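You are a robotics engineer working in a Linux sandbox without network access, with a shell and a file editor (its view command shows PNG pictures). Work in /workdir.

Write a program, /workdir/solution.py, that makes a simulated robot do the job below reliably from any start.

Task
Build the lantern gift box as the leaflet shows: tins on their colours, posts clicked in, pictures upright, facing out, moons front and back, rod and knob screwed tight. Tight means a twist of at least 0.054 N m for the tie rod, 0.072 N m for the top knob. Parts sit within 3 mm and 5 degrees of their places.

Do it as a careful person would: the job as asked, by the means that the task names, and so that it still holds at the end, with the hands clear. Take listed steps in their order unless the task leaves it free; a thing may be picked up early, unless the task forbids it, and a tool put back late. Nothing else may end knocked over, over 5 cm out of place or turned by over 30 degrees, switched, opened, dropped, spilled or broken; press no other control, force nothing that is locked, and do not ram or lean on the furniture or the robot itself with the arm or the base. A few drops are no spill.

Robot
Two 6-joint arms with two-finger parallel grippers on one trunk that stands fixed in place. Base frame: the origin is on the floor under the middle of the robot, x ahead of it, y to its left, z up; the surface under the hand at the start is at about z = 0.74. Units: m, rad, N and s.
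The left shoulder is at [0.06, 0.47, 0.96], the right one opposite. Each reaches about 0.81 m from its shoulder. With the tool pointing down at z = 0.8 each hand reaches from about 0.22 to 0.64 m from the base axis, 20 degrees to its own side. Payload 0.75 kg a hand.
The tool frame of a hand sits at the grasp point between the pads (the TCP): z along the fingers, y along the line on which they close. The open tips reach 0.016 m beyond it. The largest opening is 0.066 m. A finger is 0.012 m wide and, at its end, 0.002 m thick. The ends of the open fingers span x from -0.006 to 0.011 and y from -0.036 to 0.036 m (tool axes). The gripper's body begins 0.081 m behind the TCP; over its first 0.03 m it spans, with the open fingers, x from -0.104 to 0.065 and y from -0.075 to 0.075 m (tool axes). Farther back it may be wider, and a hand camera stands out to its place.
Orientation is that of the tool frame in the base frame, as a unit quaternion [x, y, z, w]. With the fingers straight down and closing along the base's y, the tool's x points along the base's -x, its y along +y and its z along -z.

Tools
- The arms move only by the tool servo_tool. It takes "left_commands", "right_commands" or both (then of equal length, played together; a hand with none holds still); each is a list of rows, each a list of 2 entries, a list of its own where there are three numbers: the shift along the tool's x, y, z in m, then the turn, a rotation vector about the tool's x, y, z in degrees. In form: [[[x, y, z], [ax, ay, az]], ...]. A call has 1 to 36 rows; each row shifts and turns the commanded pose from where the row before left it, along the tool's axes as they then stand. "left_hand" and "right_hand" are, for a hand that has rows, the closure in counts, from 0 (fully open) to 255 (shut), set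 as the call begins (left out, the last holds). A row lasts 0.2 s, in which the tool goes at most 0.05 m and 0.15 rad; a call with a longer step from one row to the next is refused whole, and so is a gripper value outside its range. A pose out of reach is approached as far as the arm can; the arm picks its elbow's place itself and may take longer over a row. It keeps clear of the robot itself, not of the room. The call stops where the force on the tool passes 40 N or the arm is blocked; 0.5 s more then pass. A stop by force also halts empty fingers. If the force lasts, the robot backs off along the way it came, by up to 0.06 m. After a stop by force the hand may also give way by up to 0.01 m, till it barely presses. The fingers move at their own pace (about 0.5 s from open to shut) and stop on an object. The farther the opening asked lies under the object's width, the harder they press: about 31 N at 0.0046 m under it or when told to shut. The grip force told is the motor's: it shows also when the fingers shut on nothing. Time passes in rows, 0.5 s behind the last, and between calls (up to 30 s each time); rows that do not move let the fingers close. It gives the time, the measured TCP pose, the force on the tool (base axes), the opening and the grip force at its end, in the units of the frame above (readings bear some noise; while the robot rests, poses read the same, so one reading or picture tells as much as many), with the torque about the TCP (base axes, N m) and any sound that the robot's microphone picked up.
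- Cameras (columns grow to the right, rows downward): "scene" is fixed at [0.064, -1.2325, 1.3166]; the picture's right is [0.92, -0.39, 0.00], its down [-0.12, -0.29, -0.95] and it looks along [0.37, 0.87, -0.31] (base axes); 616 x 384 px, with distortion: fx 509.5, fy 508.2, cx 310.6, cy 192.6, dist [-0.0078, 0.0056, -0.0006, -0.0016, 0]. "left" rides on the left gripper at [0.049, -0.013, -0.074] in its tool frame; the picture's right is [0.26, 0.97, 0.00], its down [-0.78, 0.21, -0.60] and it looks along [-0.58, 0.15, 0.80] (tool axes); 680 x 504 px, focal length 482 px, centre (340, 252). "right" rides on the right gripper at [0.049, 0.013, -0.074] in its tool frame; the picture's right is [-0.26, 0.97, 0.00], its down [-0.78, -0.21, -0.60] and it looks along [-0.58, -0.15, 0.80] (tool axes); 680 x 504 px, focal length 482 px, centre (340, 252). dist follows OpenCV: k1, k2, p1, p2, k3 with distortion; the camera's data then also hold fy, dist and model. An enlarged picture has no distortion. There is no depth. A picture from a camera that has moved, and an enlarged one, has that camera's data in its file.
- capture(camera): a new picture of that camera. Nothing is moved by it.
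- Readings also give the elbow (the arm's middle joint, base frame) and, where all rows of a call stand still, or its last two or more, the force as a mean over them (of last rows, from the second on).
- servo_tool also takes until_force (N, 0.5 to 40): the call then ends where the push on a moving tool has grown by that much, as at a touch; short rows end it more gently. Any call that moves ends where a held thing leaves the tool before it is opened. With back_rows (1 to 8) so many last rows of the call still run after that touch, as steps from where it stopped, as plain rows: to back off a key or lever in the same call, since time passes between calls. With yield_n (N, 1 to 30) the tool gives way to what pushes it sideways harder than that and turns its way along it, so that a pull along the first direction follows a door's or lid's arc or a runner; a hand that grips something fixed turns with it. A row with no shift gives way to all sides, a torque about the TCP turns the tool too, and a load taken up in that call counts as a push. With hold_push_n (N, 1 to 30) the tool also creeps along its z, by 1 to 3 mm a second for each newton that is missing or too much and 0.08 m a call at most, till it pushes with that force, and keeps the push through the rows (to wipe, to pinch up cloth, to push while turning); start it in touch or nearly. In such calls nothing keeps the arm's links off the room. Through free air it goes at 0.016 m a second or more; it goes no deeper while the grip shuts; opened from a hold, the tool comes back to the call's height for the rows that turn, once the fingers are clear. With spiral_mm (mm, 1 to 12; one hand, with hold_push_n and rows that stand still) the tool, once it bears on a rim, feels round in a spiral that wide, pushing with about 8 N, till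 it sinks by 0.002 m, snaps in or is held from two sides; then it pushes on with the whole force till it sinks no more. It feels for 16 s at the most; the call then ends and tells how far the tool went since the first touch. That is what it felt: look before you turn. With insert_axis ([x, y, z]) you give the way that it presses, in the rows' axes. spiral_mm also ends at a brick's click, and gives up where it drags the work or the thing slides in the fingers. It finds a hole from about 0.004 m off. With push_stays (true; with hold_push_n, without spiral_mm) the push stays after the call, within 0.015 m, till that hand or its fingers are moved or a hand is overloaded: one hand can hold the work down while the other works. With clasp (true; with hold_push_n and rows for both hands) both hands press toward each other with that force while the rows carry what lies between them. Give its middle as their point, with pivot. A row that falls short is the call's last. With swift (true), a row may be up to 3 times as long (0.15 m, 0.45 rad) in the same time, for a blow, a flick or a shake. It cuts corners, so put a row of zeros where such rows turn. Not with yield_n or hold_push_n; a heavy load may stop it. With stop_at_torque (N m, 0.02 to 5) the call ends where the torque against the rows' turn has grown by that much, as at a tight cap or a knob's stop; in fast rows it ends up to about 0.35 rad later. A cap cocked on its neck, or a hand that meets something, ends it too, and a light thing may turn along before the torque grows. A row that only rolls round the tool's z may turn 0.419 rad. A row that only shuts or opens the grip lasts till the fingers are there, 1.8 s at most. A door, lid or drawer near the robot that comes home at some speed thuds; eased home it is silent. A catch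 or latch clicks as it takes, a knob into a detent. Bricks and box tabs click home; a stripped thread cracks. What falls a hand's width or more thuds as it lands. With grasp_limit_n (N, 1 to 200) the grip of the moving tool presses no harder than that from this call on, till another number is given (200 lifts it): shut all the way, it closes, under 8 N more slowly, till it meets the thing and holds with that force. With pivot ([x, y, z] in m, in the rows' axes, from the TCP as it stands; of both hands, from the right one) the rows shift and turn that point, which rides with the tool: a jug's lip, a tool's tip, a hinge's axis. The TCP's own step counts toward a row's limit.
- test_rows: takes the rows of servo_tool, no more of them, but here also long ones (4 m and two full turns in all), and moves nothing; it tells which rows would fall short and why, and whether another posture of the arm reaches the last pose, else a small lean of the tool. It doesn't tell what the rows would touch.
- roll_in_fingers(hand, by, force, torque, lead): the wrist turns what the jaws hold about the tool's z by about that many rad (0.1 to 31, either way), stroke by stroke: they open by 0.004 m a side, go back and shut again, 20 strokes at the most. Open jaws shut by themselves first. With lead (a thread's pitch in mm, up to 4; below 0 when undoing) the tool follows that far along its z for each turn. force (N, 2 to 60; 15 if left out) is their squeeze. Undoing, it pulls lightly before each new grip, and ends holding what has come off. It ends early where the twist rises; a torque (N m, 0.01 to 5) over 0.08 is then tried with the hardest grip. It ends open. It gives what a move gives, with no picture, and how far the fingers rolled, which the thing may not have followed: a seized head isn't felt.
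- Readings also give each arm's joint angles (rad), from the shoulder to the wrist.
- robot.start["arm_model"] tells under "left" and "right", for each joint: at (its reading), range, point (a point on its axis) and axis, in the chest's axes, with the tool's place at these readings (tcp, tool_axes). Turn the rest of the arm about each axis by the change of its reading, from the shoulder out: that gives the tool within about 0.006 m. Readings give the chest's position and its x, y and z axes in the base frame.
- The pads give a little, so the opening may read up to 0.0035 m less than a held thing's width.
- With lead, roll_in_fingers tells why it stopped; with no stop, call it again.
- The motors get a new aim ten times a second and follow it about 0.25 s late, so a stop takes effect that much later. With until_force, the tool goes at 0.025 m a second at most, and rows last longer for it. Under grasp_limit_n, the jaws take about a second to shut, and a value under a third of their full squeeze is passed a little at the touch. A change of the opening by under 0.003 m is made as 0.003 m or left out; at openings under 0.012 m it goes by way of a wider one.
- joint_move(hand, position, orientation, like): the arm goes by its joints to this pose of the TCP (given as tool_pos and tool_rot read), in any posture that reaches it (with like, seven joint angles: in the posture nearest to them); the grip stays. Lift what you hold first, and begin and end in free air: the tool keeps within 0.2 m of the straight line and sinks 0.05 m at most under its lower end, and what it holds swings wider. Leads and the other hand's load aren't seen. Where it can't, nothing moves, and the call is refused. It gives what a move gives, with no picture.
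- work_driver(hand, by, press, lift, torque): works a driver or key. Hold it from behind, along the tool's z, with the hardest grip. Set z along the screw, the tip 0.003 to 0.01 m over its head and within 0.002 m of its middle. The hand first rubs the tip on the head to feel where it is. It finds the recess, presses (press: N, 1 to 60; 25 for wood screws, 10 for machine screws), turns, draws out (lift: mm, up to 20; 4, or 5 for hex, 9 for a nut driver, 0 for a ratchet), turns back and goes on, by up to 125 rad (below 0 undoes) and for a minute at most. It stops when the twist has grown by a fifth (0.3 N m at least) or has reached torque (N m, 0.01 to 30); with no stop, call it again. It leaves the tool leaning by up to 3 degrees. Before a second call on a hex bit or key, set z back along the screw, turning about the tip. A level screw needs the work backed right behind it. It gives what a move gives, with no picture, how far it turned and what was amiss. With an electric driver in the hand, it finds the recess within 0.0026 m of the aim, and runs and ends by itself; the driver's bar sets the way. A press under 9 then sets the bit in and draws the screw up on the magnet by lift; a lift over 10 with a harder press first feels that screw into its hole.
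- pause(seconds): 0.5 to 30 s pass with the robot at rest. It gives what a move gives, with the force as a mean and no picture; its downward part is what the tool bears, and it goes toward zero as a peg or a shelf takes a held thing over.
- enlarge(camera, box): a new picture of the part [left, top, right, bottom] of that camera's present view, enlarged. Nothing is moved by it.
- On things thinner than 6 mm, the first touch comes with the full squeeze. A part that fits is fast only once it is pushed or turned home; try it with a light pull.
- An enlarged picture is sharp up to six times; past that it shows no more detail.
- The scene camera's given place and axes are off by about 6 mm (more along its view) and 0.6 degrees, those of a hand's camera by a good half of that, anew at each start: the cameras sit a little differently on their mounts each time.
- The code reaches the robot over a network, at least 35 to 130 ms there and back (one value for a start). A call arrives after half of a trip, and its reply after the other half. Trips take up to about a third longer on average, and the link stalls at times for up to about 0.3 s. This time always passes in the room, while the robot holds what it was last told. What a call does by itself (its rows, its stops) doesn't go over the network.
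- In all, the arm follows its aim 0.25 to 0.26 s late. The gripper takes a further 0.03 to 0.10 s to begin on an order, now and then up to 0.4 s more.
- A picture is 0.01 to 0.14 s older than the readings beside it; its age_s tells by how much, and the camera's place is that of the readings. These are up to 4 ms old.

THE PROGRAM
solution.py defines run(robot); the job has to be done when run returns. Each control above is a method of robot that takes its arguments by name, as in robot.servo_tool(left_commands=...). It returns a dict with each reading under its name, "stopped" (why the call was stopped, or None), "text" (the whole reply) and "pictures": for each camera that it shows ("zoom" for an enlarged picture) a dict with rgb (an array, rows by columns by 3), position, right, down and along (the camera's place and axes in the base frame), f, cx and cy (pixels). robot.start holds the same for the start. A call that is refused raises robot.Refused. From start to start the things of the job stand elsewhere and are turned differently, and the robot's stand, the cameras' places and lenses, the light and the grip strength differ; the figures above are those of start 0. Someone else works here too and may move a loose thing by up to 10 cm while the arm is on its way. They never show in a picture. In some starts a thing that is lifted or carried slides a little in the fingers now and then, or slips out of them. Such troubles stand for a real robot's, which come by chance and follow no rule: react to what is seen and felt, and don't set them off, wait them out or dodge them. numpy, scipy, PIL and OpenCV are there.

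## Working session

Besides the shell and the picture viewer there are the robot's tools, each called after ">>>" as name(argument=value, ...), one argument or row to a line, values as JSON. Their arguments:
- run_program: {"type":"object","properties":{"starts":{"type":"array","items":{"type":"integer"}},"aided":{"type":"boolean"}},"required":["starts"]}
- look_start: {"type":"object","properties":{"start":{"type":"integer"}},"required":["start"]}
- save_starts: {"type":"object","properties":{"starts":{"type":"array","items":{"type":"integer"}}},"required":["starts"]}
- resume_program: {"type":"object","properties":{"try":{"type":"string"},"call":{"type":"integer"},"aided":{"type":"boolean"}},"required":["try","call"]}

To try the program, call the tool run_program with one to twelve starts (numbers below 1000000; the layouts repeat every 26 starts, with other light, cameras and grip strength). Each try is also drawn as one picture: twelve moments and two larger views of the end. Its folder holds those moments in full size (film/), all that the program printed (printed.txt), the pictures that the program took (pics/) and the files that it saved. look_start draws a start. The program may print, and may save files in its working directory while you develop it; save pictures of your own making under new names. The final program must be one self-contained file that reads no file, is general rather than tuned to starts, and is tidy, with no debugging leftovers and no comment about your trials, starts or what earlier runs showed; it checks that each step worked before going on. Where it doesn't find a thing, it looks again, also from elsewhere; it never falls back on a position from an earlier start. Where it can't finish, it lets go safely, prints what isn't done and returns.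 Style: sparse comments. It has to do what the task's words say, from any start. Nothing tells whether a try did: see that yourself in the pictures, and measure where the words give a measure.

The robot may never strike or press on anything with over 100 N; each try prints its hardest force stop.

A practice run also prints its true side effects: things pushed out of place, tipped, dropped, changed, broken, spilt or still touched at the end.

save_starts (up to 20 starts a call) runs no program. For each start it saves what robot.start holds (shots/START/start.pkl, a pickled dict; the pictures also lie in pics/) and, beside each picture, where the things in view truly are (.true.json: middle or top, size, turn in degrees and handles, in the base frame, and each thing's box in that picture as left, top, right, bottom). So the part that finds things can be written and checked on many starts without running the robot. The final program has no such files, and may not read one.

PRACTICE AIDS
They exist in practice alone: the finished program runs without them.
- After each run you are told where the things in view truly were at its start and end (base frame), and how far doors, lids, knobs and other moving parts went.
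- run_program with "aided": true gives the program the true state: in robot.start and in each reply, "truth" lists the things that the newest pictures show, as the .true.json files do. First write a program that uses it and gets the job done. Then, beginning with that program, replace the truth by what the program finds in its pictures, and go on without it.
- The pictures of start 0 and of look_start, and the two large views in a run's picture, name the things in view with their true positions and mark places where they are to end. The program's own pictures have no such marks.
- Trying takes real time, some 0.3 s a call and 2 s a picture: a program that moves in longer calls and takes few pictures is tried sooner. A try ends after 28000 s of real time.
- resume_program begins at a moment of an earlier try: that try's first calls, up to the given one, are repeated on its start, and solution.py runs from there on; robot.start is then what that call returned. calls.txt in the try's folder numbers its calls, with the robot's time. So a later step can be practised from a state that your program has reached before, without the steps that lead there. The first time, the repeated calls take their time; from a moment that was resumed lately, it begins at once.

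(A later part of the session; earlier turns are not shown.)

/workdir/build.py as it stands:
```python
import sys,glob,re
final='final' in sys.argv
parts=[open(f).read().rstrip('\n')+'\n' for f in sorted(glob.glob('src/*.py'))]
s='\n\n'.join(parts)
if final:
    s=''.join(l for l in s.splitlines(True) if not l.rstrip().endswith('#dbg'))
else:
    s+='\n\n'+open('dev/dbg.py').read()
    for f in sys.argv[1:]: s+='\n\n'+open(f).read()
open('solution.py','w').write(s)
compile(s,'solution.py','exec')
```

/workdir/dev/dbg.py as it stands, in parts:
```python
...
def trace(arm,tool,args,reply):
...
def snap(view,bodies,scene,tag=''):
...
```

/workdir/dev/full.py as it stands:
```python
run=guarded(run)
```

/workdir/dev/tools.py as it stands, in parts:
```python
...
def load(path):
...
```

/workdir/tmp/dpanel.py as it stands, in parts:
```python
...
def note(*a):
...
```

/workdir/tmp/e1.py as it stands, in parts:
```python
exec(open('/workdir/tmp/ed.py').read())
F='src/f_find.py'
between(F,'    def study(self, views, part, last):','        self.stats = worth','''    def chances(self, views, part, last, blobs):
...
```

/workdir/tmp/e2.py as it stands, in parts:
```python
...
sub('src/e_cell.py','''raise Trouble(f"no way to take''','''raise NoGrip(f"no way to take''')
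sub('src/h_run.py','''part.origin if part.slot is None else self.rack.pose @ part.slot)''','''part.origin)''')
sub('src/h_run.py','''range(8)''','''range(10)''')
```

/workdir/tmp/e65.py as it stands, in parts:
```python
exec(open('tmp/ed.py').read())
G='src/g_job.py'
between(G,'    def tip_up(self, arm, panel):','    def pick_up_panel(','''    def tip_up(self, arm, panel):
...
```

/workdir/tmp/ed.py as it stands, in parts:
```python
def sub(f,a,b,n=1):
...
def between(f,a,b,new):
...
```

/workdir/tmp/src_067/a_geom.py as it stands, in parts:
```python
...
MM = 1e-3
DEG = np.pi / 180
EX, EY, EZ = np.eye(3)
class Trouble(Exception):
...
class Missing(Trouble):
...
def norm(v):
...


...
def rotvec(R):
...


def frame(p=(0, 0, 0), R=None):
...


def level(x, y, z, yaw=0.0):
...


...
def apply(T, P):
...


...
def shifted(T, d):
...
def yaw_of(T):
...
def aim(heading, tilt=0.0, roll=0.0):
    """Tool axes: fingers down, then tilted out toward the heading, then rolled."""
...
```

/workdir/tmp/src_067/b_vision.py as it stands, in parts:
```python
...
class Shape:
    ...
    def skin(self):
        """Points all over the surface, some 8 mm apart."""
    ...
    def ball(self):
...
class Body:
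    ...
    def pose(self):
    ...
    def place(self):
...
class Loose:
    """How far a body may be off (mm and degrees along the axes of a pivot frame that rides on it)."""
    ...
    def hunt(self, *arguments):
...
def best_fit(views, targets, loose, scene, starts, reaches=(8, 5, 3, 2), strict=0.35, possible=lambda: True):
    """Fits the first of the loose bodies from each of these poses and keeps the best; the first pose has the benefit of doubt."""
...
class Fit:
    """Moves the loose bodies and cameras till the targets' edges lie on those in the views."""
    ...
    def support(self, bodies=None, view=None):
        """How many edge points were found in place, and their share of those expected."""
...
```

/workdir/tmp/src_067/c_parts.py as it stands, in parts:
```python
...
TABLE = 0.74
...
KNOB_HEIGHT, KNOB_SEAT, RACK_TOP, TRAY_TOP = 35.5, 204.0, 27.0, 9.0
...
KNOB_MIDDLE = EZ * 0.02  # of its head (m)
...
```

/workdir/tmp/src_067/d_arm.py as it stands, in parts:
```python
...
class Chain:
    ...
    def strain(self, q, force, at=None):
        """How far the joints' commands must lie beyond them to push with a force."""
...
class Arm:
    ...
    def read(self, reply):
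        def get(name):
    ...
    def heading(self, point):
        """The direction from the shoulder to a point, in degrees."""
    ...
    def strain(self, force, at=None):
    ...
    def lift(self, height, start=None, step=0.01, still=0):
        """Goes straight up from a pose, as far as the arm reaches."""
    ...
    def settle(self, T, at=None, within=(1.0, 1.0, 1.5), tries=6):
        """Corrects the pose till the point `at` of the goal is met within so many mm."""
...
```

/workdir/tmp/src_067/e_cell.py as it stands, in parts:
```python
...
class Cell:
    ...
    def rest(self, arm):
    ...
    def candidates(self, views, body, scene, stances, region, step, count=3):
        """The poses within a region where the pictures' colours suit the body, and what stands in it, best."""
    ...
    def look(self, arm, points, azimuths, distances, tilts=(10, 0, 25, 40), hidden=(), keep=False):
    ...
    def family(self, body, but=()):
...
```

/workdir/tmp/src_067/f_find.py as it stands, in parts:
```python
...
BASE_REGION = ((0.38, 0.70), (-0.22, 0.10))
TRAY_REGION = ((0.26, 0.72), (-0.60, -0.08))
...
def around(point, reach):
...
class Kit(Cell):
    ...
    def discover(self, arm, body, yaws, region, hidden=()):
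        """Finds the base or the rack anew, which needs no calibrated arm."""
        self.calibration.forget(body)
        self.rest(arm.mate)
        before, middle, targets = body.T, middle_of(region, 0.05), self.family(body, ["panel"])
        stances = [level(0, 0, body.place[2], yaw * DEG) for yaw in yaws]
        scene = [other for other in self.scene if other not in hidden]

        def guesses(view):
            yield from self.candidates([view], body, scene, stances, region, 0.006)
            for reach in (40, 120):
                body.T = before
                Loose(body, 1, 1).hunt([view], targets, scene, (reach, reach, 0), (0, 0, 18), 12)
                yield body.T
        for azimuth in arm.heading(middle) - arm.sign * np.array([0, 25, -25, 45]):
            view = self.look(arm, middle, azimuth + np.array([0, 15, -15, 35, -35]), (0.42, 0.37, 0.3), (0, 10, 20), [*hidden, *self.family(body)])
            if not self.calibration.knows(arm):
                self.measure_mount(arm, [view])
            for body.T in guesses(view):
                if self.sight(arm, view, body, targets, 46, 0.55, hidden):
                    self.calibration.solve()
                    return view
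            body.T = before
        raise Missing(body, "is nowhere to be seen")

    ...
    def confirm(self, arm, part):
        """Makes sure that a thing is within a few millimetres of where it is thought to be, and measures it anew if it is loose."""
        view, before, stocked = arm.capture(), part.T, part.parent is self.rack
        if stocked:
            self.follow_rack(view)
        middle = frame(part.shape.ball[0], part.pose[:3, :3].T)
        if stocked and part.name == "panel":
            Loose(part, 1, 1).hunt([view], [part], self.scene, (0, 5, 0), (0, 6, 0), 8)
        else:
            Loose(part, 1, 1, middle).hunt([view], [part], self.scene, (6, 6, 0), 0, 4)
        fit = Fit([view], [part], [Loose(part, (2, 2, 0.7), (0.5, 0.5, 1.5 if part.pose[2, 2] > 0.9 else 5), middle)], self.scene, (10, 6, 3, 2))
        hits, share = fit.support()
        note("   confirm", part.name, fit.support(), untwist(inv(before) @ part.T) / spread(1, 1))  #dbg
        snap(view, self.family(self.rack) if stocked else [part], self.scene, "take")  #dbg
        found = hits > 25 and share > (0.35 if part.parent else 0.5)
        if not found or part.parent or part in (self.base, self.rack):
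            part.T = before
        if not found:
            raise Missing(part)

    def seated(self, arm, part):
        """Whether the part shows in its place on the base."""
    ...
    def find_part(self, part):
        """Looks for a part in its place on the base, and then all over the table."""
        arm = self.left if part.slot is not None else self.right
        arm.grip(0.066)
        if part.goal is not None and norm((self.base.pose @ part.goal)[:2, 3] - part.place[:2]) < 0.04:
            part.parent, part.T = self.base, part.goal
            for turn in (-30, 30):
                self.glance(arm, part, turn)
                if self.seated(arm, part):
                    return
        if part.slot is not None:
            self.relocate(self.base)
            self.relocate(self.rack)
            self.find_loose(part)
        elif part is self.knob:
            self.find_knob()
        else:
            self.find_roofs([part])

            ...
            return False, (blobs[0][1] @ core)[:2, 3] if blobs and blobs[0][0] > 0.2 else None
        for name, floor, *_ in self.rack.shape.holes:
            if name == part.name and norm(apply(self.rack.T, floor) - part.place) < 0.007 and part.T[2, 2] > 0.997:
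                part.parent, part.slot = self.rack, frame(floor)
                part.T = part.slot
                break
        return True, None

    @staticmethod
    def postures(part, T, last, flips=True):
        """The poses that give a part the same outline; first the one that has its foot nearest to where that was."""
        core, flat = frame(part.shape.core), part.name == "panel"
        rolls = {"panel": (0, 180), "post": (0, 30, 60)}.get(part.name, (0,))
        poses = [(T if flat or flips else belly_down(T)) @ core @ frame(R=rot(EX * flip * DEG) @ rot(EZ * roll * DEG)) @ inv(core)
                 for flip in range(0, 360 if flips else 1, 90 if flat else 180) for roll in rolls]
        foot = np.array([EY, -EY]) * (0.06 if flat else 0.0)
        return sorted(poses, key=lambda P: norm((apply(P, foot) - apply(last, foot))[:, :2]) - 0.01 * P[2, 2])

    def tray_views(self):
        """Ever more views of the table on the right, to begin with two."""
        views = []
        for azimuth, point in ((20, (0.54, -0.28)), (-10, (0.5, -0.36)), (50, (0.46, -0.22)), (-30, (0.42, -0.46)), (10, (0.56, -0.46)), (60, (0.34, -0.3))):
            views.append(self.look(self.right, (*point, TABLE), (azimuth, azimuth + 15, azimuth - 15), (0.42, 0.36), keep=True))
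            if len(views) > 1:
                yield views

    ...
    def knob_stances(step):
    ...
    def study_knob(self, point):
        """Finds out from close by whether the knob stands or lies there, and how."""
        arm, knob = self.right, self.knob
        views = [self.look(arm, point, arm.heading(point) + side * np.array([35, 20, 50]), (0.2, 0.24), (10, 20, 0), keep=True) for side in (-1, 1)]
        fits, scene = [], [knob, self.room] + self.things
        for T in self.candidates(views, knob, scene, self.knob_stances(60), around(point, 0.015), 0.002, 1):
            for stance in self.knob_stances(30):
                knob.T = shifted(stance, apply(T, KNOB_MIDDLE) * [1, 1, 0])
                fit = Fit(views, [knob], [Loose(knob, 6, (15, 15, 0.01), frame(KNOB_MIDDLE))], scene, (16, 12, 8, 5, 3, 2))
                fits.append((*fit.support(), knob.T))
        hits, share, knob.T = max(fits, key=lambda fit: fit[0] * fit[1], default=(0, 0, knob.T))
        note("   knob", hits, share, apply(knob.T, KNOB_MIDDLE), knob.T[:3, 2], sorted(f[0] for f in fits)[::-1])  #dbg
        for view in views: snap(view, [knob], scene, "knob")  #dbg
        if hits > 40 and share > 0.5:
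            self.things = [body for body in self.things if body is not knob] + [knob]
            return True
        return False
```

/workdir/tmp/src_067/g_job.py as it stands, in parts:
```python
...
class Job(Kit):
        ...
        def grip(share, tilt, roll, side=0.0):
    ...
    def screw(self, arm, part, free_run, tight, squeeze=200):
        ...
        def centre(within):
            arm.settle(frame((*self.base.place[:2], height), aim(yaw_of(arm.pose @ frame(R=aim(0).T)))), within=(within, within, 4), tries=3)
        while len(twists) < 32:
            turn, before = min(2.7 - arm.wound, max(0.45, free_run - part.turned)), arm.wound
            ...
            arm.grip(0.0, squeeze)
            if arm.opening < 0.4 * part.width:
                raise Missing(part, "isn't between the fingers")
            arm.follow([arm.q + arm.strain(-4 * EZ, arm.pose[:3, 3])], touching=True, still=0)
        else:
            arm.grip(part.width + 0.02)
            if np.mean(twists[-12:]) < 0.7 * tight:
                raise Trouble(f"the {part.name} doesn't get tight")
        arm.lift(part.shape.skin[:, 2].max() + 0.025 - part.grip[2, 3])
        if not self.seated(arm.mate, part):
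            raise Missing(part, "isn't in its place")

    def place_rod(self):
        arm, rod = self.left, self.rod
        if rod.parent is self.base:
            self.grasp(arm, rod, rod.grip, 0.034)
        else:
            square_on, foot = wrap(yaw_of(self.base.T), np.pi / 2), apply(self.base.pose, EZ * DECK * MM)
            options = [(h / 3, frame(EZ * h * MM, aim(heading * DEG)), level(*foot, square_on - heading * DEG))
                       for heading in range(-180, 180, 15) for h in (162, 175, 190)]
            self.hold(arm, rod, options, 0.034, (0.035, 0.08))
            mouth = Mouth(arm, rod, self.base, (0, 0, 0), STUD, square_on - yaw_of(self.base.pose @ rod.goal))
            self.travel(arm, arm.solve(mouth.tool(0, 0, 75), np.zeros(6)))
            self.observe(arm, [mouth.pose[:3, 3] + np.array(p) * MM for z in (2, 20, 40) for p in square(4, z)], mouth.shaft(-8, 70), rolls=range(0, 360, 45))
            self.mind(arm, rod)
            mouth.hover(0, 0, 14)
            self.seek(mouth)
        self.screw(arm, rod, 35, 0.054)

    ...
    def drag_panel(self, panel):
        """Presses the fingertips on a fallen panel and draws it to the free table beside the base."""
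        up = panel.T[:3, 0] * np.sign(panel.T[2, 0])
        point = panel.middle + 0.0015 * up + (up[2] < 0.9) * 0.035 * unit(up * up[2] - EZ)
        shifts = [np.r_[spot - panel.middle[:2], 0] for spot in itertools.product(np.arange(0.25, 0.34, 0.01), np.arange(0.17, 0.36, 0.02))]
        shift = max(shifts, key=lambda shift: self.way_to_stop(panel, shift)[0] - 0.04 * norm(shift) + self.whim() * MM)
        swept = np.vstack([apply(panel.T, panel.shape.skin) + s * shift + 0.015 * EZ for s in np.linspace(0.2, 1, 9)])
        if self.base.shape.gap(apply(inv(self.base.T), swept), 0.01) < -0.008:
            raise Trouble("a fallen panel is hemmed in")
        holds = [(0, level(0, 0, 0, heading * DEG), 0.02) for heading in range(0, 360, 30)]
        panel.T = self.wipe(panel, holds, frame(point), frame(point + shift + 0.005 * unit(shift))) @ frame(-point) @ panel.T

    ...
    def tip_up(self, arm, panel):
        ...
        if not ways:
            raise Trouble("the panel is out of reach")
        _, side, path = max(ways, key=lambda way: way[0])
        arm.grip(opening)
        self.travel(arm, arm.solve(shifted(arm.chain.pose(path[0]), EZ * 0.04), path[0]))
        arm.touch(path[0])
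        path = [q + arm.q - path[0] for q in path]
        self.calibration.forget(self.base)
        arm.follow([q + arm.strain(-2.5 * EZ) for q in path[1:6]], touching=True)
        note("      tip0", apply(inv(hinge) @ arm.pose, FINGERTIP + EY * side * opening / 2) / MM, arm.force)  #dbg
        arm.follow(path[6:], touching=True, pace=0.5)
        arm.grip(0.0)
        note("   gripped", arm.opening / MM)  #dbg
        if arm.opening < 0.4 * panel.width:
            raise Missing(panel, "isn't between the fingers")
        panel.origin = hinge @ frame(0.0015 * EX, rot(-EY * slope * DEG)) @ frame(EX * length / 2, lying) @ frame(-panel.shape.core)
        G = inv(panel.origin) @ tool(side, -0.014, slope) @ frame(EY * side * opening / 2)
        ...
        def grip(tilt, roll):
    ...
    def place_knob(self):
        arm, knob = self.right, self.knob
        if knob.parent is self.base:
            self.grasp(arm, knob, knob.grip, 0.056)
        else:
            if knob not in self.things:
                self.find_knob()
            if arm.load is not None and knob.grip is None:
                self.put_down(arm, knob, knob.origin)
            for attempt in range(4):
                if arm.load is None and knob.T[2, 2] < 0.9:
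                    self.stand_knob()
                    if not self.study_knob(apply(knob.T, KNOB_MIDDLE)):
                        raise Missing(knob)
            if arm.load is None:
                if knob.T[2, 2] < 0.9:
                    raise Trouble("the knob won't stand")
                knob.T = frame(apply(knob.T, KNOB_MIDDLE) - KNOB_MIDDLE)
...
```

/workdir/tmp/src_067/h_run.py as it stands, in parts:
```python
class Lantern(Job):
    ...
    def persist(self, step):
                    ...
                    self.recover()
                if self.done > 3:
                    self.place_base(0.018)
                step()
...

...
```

```bash
cd /workdir && python - <<'E'
import pickle,numpy as np
np.set_printoptions(precision=3,suppress=True,linewidth=200)
t=pickle.load(open('runs/067_start113/trace.pkl','rb'))
for i in [k for k,e in enumerate(t) if "short by 0.0 m and 0.052" in e[3]['text']]:
  print('---')
  for e in t[i-3:i+7]:
    r=e[3]; s=e[0]; rows=e[2].get(s+'_commands',[]); print(s,len(rows),e[2].get(s+'_hand'),np.sum([x[0] for x in rows],0)*1000,np.sum([x[1] for x in rows],0),r[s+'_tool_pos'],r[s+'_joint angles'],r[s+'_opening'], 'OOR' if 'out of reach' in r['text'] else '')
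E
grep -c "0.052 rad" runs/0[56]*/log.txt | grep -v ":0" | wc -l;  grep -h "can't take that pose" runs/0[56]*/log.txt | sed 's/.*short by//' | sort | uniq -c
```

```text
---
left 3 255 [0. 0. 0.] [0. 0. 0.] [0.2814, -0.0084, 0.9435] [1.141, 0.602, 0.0, 1.07, -0.012, 1.421, 0.895] 0.0108 
left 1 None [0.965 1.254 5.477] [-0.562  0.459 -0.006] [0.2811, -0.0083, 0.9421] [1.141, 0.602, 0.0, 1.077, -0.012, 1.414, 0.895] 0.0114 
left 8 None [0. 0. 0.] [ 0.     0.    25.783] [0.2807, -0.0082, 0.94] [1.143, 0.606, 0.0, 1.077, -0.01, 1.415, 0.443] 0.0111 
left 3 131 [0. 0. 0.] [0. 0. 0.] [0.2807, -0.008, 0.9402] [1.143, 0.606, 0.0, 1.077, -0.01, 1.415, 0.443] 0.0321 OOR
left 3 255 [0. 0. 0.] [0. 0. 0.] [0.2806, -0.0081, 0.9402] [1.143, 0.606, 0.0, 1.077, -0.01, 1.415, 0.443] 0.0111 
left 1 None [1.402 0.704 5.46 ] [-0.306  0.656 -0.006] [0.28, -0.0075, 0.9369] [1.143, 0.569, 0.0, 1.15, -0.01, 1.335, 0.443] 0.0117 
left 8 None [0. 0. 0.] [ 0.     0.    25.783] [0.2797, -0.0069, 0.9332] [1.143, 0.571, 0.0, 1.161, -0.012, 1.328, 0.002] 0.0111 
left 3 131 [0. 0. 0.] [0. 0. 0.] [0.2798, -0.0068, 0.9334] [1.143, 0.571, 0.0, 1.161, -0.012, 1.328, 0.002] 0.0318 OOR
left 3 None [-1.756 -0.071 -9.227] [0.037 2.228 0.028] [0.2782, -0.0031, 0.9312] [1.143, 0.571, 0.0, 1.166, -0.012, 1.34, 0.002] 0.0318 
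left 3 None [-5.527 -0.02  -9.104] [0.025 1.387 0.029] [0.2784, -0.0042, 0.9342] [1.143, 0.607, 0.0, 1.093, -0.009, 1.421, 0.002] 0.0318 
---
left 3 255 [0. 0. 0.] [0. 0. 0.] [0.2806, -0.0081, 0.9402] [1.143, 0.606, 0.0, 1.077, -0.01, 1.415, 0.443] 0.0111 
left 1 None [1.402 0.704 5.46 ] [-0.306  0.656 -0.006] [0.28, -0.0075, 0.9369] [1.143, 0.569, 0.0, 1.15, -0.01, 1.335, 0.443] 0.0117 
left 8 None [0. 0. 0.] [ 0.     0.    25.783] [0.2797, -0.0069, 0.9332] [1.143, 0.571, 0.0, 1.161, -0.012, 1.328, 0.002] 0.0111 
left 3 131 [0. 0. 0.] [0. 0. 0.] [0.2798, -0.0068, 0.9334] [1.143, 0.571, 0.0, 1.161, -0.012, 1.328, 0.002] 0.0318 OOR
left 3 None [-1.756 -0.071 -9.227] [0.037 2.228 0.028] [0.2782, -0.0031, 0.9312] [1.143, 0.571, 0.0, 1.166, -0.012, 1.34, 0.002] 0.0318 
left 3 None [-5.527 -0.02  -9.104] [0.025 1.387 0.029] [0.2784, -0.0042, 0.9342] [1.143, 0.607, 0.0, 1.093, -0.009, 1.421, 0.002] 0.0318 
left 3 None [-4.992  0.455 -7.791] [-0.147 -1.258  0.022] [0.281, -0.0085, 0.9427] [1.143, 0.611, 0.0, 1.058, -0.012, 1.435, 0.002] 0.0318 
left 3 255 [0. 0. 0.] [0. 0. 0.] [0.281, -0.0086, 0.9427] [1.143, 0.611, 0.0, 1.058, -0.012, 1.436, 0.002] 0.0108 
left 1 None [1.858 0.023 8.085] [ 0.015  1.048 -0.006] [0.2811, -0.0088, 0.9426] [1.143, 0.613, 0.0, 1.056, -0.012, 1.436, 0.002] 0.0111 
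left 8 None [0. 0. 0.] [ 0.     0.    25.783] [0.2807, -0.0098, 0.942] [1.143, 0.616, 0.0, 1.051, -0.01, 1.436, -0.438] 0.0108 
---
right 6 255 [0. 0. 0.] [0. 0. 0.] [0.2878, 0.0004, 1.0071] [1.124, 0.63, 0.0, 0.808, -0.01, 1.702, -0.443] 0.027 
right 1 None [1.604 0.778 7.865] [-0.485  1.082 -0.008] [0.2881, -0.0003, 1.006] [1.122, 0.632, 0.0, 0.808, -0.01, 1.703, -0.443] 0.0273 
right 8 None [0. 0. 0.] [ 0.     0.    25.783] [0.2879, -0.0009, 1.0039] [1.122, 0.639, 0.0, 0.806, -0.01, 1.712, 0.003] 0.027 
right 3 65 [0. 0. 0.] [0. 0. 0.] [0.288, -0.0008, 1.0043] [1.122, 0.637, 0.0, 0.805, -0.012, 1.71, 0.003] 0.0492 OOR
right 3 None [-2.525  0.494 -8.172] [-0.027 -1.003  0.015] [0.2861, -0.0004, 0.9874] [1.127, 0.627, 0.0, 0.881, -0.012, 1.648, 0.009] 0.0492 
right 3 None [ -0.154  -4.978 -21.983] [-0.049 -0.571  0.151] [0.2848, -0.0021, 1.0045] [1.126, 0.616, 0.0, 0.841, -0.009, 1.689, 0.009] 0.0492 
right 3 None [-3.062 -2.825 -4.859] [ 0.147 -0.085 -0.057] [0.2888, -0.0015, 1.0229] [1.121, 0.616, 0.0, 0.778, -0.01, 1.728, 0.003] 0.0492 
right 6 255 [0. 0. 0.] [0. 0. 0.] [0.2881, -0.0005, 1.0262] [1.122, 0.618, 0.0, 0.766, -0.01, 1.733, 0.002] 0.0 
left 2 None [-0.087  1.05   0.89 ] [-0.221  0.064 -0.132] [0.1315, 0.1096, 1.1288] [1.475, -0.126, 0.0, 1.515, -0.183, 1.499, 0.574] 0.066 
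right 3 None [-0.216 -0.019 -7.394] [-0.006 -0.943  0.005] [0.2879, -0.001, 1.0266] [1.122, 0.618, 0.0, 0.766, -0.012, 1.737, 0.002] 0.0 
14
     21  0.0 m and 0.052 rad)
```

```bash
cd /workdir && cat > tmp/fix68.py <<'E'
exec(open('tmp/ed.py').read())
G='src/g_job.py'; F='src/f_find.py'; H='src/h_run.py'
sub(G,"arm.strain(-2.5 * EZ) for q in path[1:6]","arm.strain(-1.5 * EZ) for q in path[1:6]")
sub(G,'raise Trouble("a fallen panel is hemmed in")','raise Missing(panel, "is hemmed in")')
sub(G,'''            arm.settle(frame((*self.base.place[:2], height), aim(yaw_of(arm.pose @ frame(R=aim(0).T)))), within=(within, within, 4), tries=3)
''','''            T = frame((*self.base.place[:2], height), aim(yaw_of(arm.pose @ frame(R=aim(0).T))))
            if norm(arm.settle(T, within=(within, within, 4), tries=3)) > 0.005:
                arm.settle(T, within=(within, within, 4))
''')
sub(G,'''        arm.lift(part.shape.skin[:, 2].max() + 0.025 - part.grip[2, 3])
        if not''','''        part.fast = True
        arm.lift(part.shape.skin[:, 2].max() + 0.025 - part.grip[2, 3])
        if not''')
sub(G,'''        if rod.parent is self.base:
            self.grasp''','''        if rod.parent is self.base:
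            if rod.fast:
                return
            self.grasp''')
sub(G,'''        if knob.parent is self.base:
            self.grasp''','''        if knob.parent is self.base:
            if knob.fast:
                return
            self.grasp''')
sub(F,'''                if self.seated(arm, part):
                    return
        if part.slot''','''                if self.seated(arm, part):
                    return
        part.fast, part.turned = False, 0.0
        if part.slot''')
sub(F,'''        middle = frame(part.shape.ball[0], part.pose[:3, :3].T)
''','''        middle = frame(part.shape.ball[0], part.pose[:3, :3].T)
        targets = self.family(part, ("tin", "panel")) or [part]
''')
sub(F,"Loose(part, 1, 1, middle).hunt([view], [part], self.scene, (6, 6, 0), 0, 4)","Loose(part, 1, 1, middle).hunt([view], targets, self.scene, (6, 6, 0), 0, 4)")
sub(F,"fit = Fit([view], [part], [Loose(part, (2, 2, 0.7)","fit = Fit([view], targets, [Loose(part, (2, 2, 0.7)")
sub(H,'''                if self.done > 3:
''','''                if self.done > 3 and attempt < 6 and self.roofs[0].parent is not self.base:
''')
sub(F,'''        views = [self.look(arm, point, arm.heading(point) + side * np.array([35, 20, 50]), (0.2, 0.24), (10, 20, 0), keep=True) for side in (-1, 1)]
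''','''        self.rest(arm.mate)
        views = [self.look(arm, point, arm.heading(point) + side * np.array([35, 20, 50, 5, 70, -15]), (0.2, 0.24, 0.3, 0.36), (10, 20, 0), keep=True)
                 for side in (-1, 1)]
''')
between(F,"    def tray_views(self):","    @staticmethod\n    def knob_stances",'''    def search_views(self, part):
        """Ever more views, to begin with two, and the region that they show: first of where the part was last, then of the table on the right."""
        tours = [(TRAY_REGION, ((20, (0.54, -0.28)), (-10, (0.5, -0.36)), (50, (0.46, -0.22)), (-30, (0.42, -0.46)), (10, (0.56, -0.46)), (60, (0.34, -0.3))))]
        if part.origin is not None:
            last = part.place[:2]
            tours.insert(0, (around(last, 0.16), [(self.right.heading(part.place) + turn, last) for turn in (-25, 25)]))
            tours.append((BASE_REGION, ((20, (0.52, -0.06)), (60, (0.5, 0.0)))))
        self.rest(self.left)
        for region, stops in tours:
            views = []
            for azimuth, point in stops:
                try:
                    views.append(self.look(self.right, (*point, TABLE), azimuth + np.array([0, 15, -15]), (0.42, 0.36), keep=True))
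                except NoView:
                    continue
                if len(views) > 1:
                    yield views, region

    def find_roofs(self, roofs):
        self.things = [body for body in self.things if body not in roofs]
        stances = [level(0, 0, TABLE + TRAY_TOP * MM, yaw * DEG) for yaw in range(0, 90, 5)]
        for views, region in self.search_views(roofs[0]):
            for roof in [roof for roof in roofs if roof not in self.things]:
                scene, roof.parent, last = [roof, self.room] + self.things, None, roof.T
                for roof.T in self.candidates(views, roof, scene, stances, region, 0.006):
                    tilt = 1 if roof.origin is None else 4
                    Loose(roof, 1, 1).hunt(views, [roof], scene, (15, 15, 0), (0, 0, 9))
                    starts = [shifted(roof.T, -EZ * sink * MM) for sink in (0, 0.5 * TRAY_TOP, TRAY_TOP)[:tilt]]
                    fit = best_fit(views, [roof], [Loose(roof, (4, 4, 6), (tilt, tilt, 3))], scene, starts, (12, 8, 5, 3, 2))
                    note("   roof", roof.name, fit.support(), roof.place, yaw_of(roof.T) / DEG, rotvec(roof.T)[:2] / DEG)  #dbg
                    for view in views: snap(view, [roof], scene, "roof")  #dbg
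                    if fit.support()[0] > 100 and fit.support()[1] > 0.55:
                        self.things.append(roof)
                        break
                else:
                    roof.T = last
            if all(roof in self.things for roof in roofs):
                return
        raise Trouble("a roof is nowhere to be seen")

    def find_knob(self):
        knob, stances = self.knob, self.knob_stances(60)
        self.things = [body for body in self.things if body is not knob]
        knob.parent = None
        for views, region in self.search_views(knob):
            for T in self.candidates(views, knob, [self.room] + self.things, stances, region, 0.005, 2):
                if self.study_knob(apply(T, KNOB_MIDDLE)):
                    return
        raise Trouble("the knob is nowhere to be seen")

''')
E
cat tmp/ed.py; grep -n "def best_fit" -A26 src/b_vision.py; sed -n 186,212p src/b_vision.py
```

```text
def sub(f,a,b,n=1):
    s=open(f).read(); assert s.count(a)>=1,(f,a); assert n==0 or s.count(a)==n,(f,a,s.count(a)); open(f,'w').write(s.replace(a,b))
def between(f,a,b,new):
    s=open(f).read(); i=s.index(a); j=s.index(b,i) if b else len(s); open(f,'w').write(s[:i]+new+s[j:])
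420:def best_fit(views, targets, loose, scene, starts, reaches=(8, 5, 3, 2), strict=0.35, possible=lambda: True):
421-    """Fits the first of the loose bodies from each of these poses and keeps the best; the first pose has the benefit of doubt."""
422-    fits = []
423-    for n, T in enumerate(starts):
424-        loose[0].start = T @ loose[0].pivot
425-        for x in loose:
426-            x.undo()
427-        fit = Fit(views, targets, loose, scene, reaches)
428-        fits.append((fit.worth(strict) + (0.3 if n == 0 else 0 if possible() else -np.inf), fit, [x.body.T for x in loose], loose[0].start))
429-    _, fit, poses, loose[0].start = max(fits, key=lambda fit: fit[0])
430-    for x, T in zip(loose, poses):
431-        x.body.T = T
432-    fit.fits = best_fit.fits = [round(float(f[0]), 1) for f in fits]  #dbg
433-    return fit
434-
435-
436-class Fit:
437-    """Moves the loose bodies and cameras till the targets' edges lie on those in the views."""
438-
439-    def __init__(self, views, targets, loose, scene, reaches=(8, 5, 3, 2)):
440-        self.loose, self.matches = loose, []
441-        weight = np.concatenate([1 / x.sigma for x in loose])
442-        self.information = np.diag(weight ** 2)
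443-        for n, reach in enumerate(reaches):
444-            if n < 2 or n == len(reaches) - 1:
445-                found = [(v, b) + v.edges(b, scene) for v in views for b in targets]
446-            self.matches = []

class Body:
    """A pose, relative to a parent if it has one, and what is to be seen there."""

    def __init__(self, name, shape=None, T=None, parent=None):
        self.name, self.shape, self.parent = name, shape, parent
        self.T = np.eye(4) if T is None else T

    @property
    def pose(self):
        return self.T if self.parent is None else self.parent.pose @ self.T

    @property
    def place(self):
        return self.pose[:3, 3]

    @property
    def middle(self):
        return apply(self.pose, self.shape.ball[0])

    def attach(self, parent):
        pose = self.pose
        self.parent, self.T = parent, rigid(pose if parent is None else inv(parent.pose) @ pose)

    def rides_on(self, other):
        return self is other or (self.parent is not None and self.parent.rides_on(other))
```

```bash
cd /workdir && python - <<'E'
s=open('tmp/fix68.py').read()
s=s.replace("""'''        self.rest(arm.mate)
        views = [self.look(arm, point""","""'''        views = [self.look(arm, point""")
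s=s.replace("""                    tilt = 1 if roof.origin is None else 4
""","")
s=s.replace("""                scene, roof.parent, last = [roof, self.room] + self.things, None, roof.T
""","""                scene, roof.parent, last = [roof, self.room] + self.things, None, roof.T
                tilt, sinks = (1, [0]) if roof.origin is None else (4, [0, TRAY_TOP / 2, TRAY_TOP])
""")
s=s.replace("for sink in (0, 0.5 * TRAY_TOP, TRAY_TOP)[:tilt]]","for sink in sinks]")
exec(s)
E
python build.py dev/aided.py dev/full.py && time python dev/dry.py 3 6 2>&1 | tail
```

```text
   2 RETRY CRASH AttributeError("'Lantern' object has no attribute 'tray_views'") ['<lambda>:78']
   2 RETRY CRASH AttributeError("'Lantern' object has no attribute 'tray_views'") ['<lambda>:78']
   2 RETRY CRASH AttributeError("'Lantern' object has no attribute 'tray_views'") ['<lambda>:78']
   2 RETRY CRASH AttributeError("'Lantern' object has no attribute 'tray_views'") ['<lambda>:78']
   2 RETRY CRASH AttributeError("'Lantern' object has no attribute 'tray_views'") ['<lambda>:78']
   2 RETRY CRASH AttributeError("'Lantern' object has no attribute 'tray_views'") ['<lambda>:78']
   2 RETRY CRASH AttributeError("'Lantern' object has no attribute 'tray_views'") ['<lambda>:78']
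   2 RETRY CRASH AttributeError("'Lantern' object has no attribute 'tray_views'") ['<lambda>:78']
Stopped because 'Lantern' object has no attribute 'tray_views'. Not done: finding the roofs, the base, the orange tin, the green tin, the purple tin, the white tin, post 1, post 2, post 3, post 4, the tie rod, panel 1, panel 2, panel 3, panel 4, the large roof, the small roof, the top knob, putting the rack back.
6 done 2 53 3
real	0m6.814s
user	0m5.823s
sys	0m0.284s
```

```bash
cd /workdir && sed -n 60,100p dev/dry.py; grep -n tray_views dev/*.py
```

```text
    c=np.array(g('tie rod')[0]['centre'])-rot(EZ*yaw)@(0,.104,0)
    job.rack.T=level(c[0],c[1],.74,yaw)
    for r in job.roofs:
        b=g(r.name)[0]; r.T=level(*b['centre'][:2],.749,b['yaw']*DEG)
    job.things=[job.base,job.rack,job.rod]+job.tins+job.posts+job.panels+job.roofs
    job.tins=job.tins[::-1]; job.moons=[job.panels[1],job.panels[3]]
    w=np.array(square(WELL,DECK-WELL_DEPTH))*MM; job.wells=w[[3,2,1,0]]; job.front=unit((job.wells[0]+job.wells[1])*[1,1,0])
    rng=np.random.default_rng(robot.n)
    job.knob.T=frame((job.roofs[0].place[0]-.14,job.roofs[0].place[1]-.11,.749))
def discover(job,arm,body,yaws,region,hidden=()):
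    job.rest(arm.mate); m=middle_of(region,.05)
    job.look(arm,m,arm.heading(m)+np.array([0,15,-15,35,-35]),(.42,.37,.3),(0,10,20),[*hidden,*job.family(body)])
    if job.done<2: layout(job,job.left.robot)
Kit.discover=discover
def survey(job):
    layout(job,job.left.robot); job.rest(job.right)
Kit.survey_rack=survey
Kit.orient_base=lambda s:None
Kit.find_roofs=lambda s,r:next(s.tray_views())
Kit.find_knob=lambda s:s.things.append(s.knob)
if __name__=='__main__':
  for n in map(int,sys.argv[1:]):
    r=Mock(n); t=time.time(); job=Lantern(r); N=[]
    def note(*a):
        if a[0]=='RETRY' or (os.environ.get('V') and any(k in str(a[0]) for k in os.environ['V'].split(','))): print('  ',job.done,*a,flush=True)
    try: job.build(); print(n,'done',job.done,round(r.time),round(time.time()-t),flush=True)
    except Exception as e:
        print(n,'FAIL',job.done,repr(e),[f'{f.name}:{f.lineno}' for f in traceback.extract_tb(e.__traceback__)][-5:],flush=True)
dev/dry.py:78:Kit.find_roofs=lambda s,r:next(s.tray_views())
```

```bash
cd /workdir && sed -i 's/next(s.tray_views())/next(s.search_views(r[0]))/' dev/dry.py && time python dev/dry.py 3 6 2>&1 | tail; cat dev/full.py dev/aided.py
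```

```text
3 done 21 791 65
6 done 21 820 49
run=guarded(run)
def guess(job,robot):
    g=lambda n:truths(robot,n)
    b=g('lantern base')[0]; job.base=Body('base',base_shape(),level(*b['centre'][:2],.742,b['yaw']*DEG))
    posts=np.array(sorted([t['centre'] for t in g('corner post')],key=lambda c:c[1])); rod=np.array(g('tie rod')[0]['centre'])
    d=rod-posts[0]; yaw=np.arctan2(-d[0],d[1]); c=(posts.sum(0)+rod)/5
    rack=job.rack=Body('rack',rack_shape(),level(c[0],c[1],.74,yaw))
    job.tins=[Body('tin',tin_shape(),frame(np.array(p)*MM),rack) for p in TIN_SLOTS]
    job.posts=[Body('post',post_shape(),frame(np.array(p)*MM),rack) for p in POST_SLOTS]
    job.rod=Body('rod',rod_shape(),frame(np.array(ROD_SLOT)*MM),rack)
    job.panels=[Body('panel',panel_shape(),frame(np.array(p)*MM,rot(EY*DEG*(2.7 if p[0]>100 else 0))),rack) for p in PANEL_SLOTS]
    job.roofs=[]
    for n,h,t in (('large roof',LARGE_ROOF,0),('small roof',SMALL_ROOF,0)):
        b=g(n)[0]; job.roofs.append(Body(n,roof_shape(*h),level(*b['centre'][:2],.749,b['yaw']*DEG)))
    job.things=[job.base,rack,job.rod]+job.tins+job.posts+job.panels+job.roofs
def survey(job):
    L,R=job.arms
    job.rest(R)
    stock=job.tins+job.posts+[job.rod,job.rack]+job.panels[:2]
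    for arm,body,tg,focus,views in ((L,job.rack,stock,apply(job.rack.T,(-.02,0,.08)),[((-30,),.36,(0,)),((-85,-70),.33,(10,)),((15,0),.36,(25,10)),((-40,),.3,(30,20))]),
            (R,job.base,[job.base],job.base.place+[0,0,.03],[((40,),.33,(0,10)),((100,85),.3,(10,20)),((-5,10),.3,(20,10)),((50,),.24,(35,25))])):
        V=[]
        for az,d,t in views:
            job.travel(arm,job.viewpoint(arm,focus,az,(d,d+.05),t),still=4); v=arm.capture(); V.append((v,arm.reply))
        job.measure_mount(arm,[v for v,_ in V])
        for v,r in V:
            arm.read(r)
            if job.sight(arm,v,body,tg,60): job.calibration.solve()
        note(arm.side,arm.offsets/DEG,job.calibration.misses)
        if arm is L: job.rest(L)
def save(job,name):
    class P(pickle.Pickler):
        def persistent_id(s,o): return 'robot' if o is job.left.robot else None
        def reducer_override(s,o):
            if isinstance(o,type) and o.__module__=='<run_path>': return eval,('__import__("builtins").CLASSES["%s"]'%o.__name__,)
            return NotImplemented
    keep=[getattr(a,'reply',None) for a in job.arms]
    for a in job.arms: a.reply=None
    P(open(name+'.pkl','wb')).dump((CALLS[0],job))
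    for a,k in zip(job.arms,keep): a.reply=k
    note('SAVED',name,'real',round(time.time()-T0))
def restore(robot,path):
    import builtins; builtins.CLASSES=globals()
    class U(pickle.Unpickler):
        def persistent_load(s,p): return robot
    CALLS[0],job=U(open(path,'rb')).load()
    for a in job.arms: a.__dict__.setdefault('aimed',None)
    job.room.shape=room_shape()
    for a in job.arms: a.chain.sense=np.sign(a.chain.axes[5] @ a.chain.tool[:3, 2])
    job.__dict__.setdefault('knob',Body('knob',knob_shape()))
    for r,h in zip(job.roofs,(LARGE_ROOF,SMALL_ROOF)): r.shape=roof_shape(*h)
    for b in job.things:
        f={'post':post_shape,'rod':rod_shape,'base':base_shape,'knob':knob_shape,'rack':rack_shape}.get(b.name)
        if f: b.shape=f()
    return job
T0=time.time()
def bench(job):
    L,R=job.arms
    job.slide_base(); c=job.base.place+[0,0,.03]
    job.calibrate(R,job.base,[job.base],c,[((70,),.28,(15,)),((130,120),.28,(10,))]); job.rest(R)
    job.calibrate(L,job.base,[job.base],c,[((-70,),.28,(15,)),((-130,-120),.28,(10,))])
    note(L.offsets/DEG,R.offsets/DEG,job.calibration.misses); note(job.base.place*1000,yaw_of(job.base.T)/DEG,job.rack.place*1000)
real	1m55.578s
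user	1m53.846s
sys	0m0.468s
```

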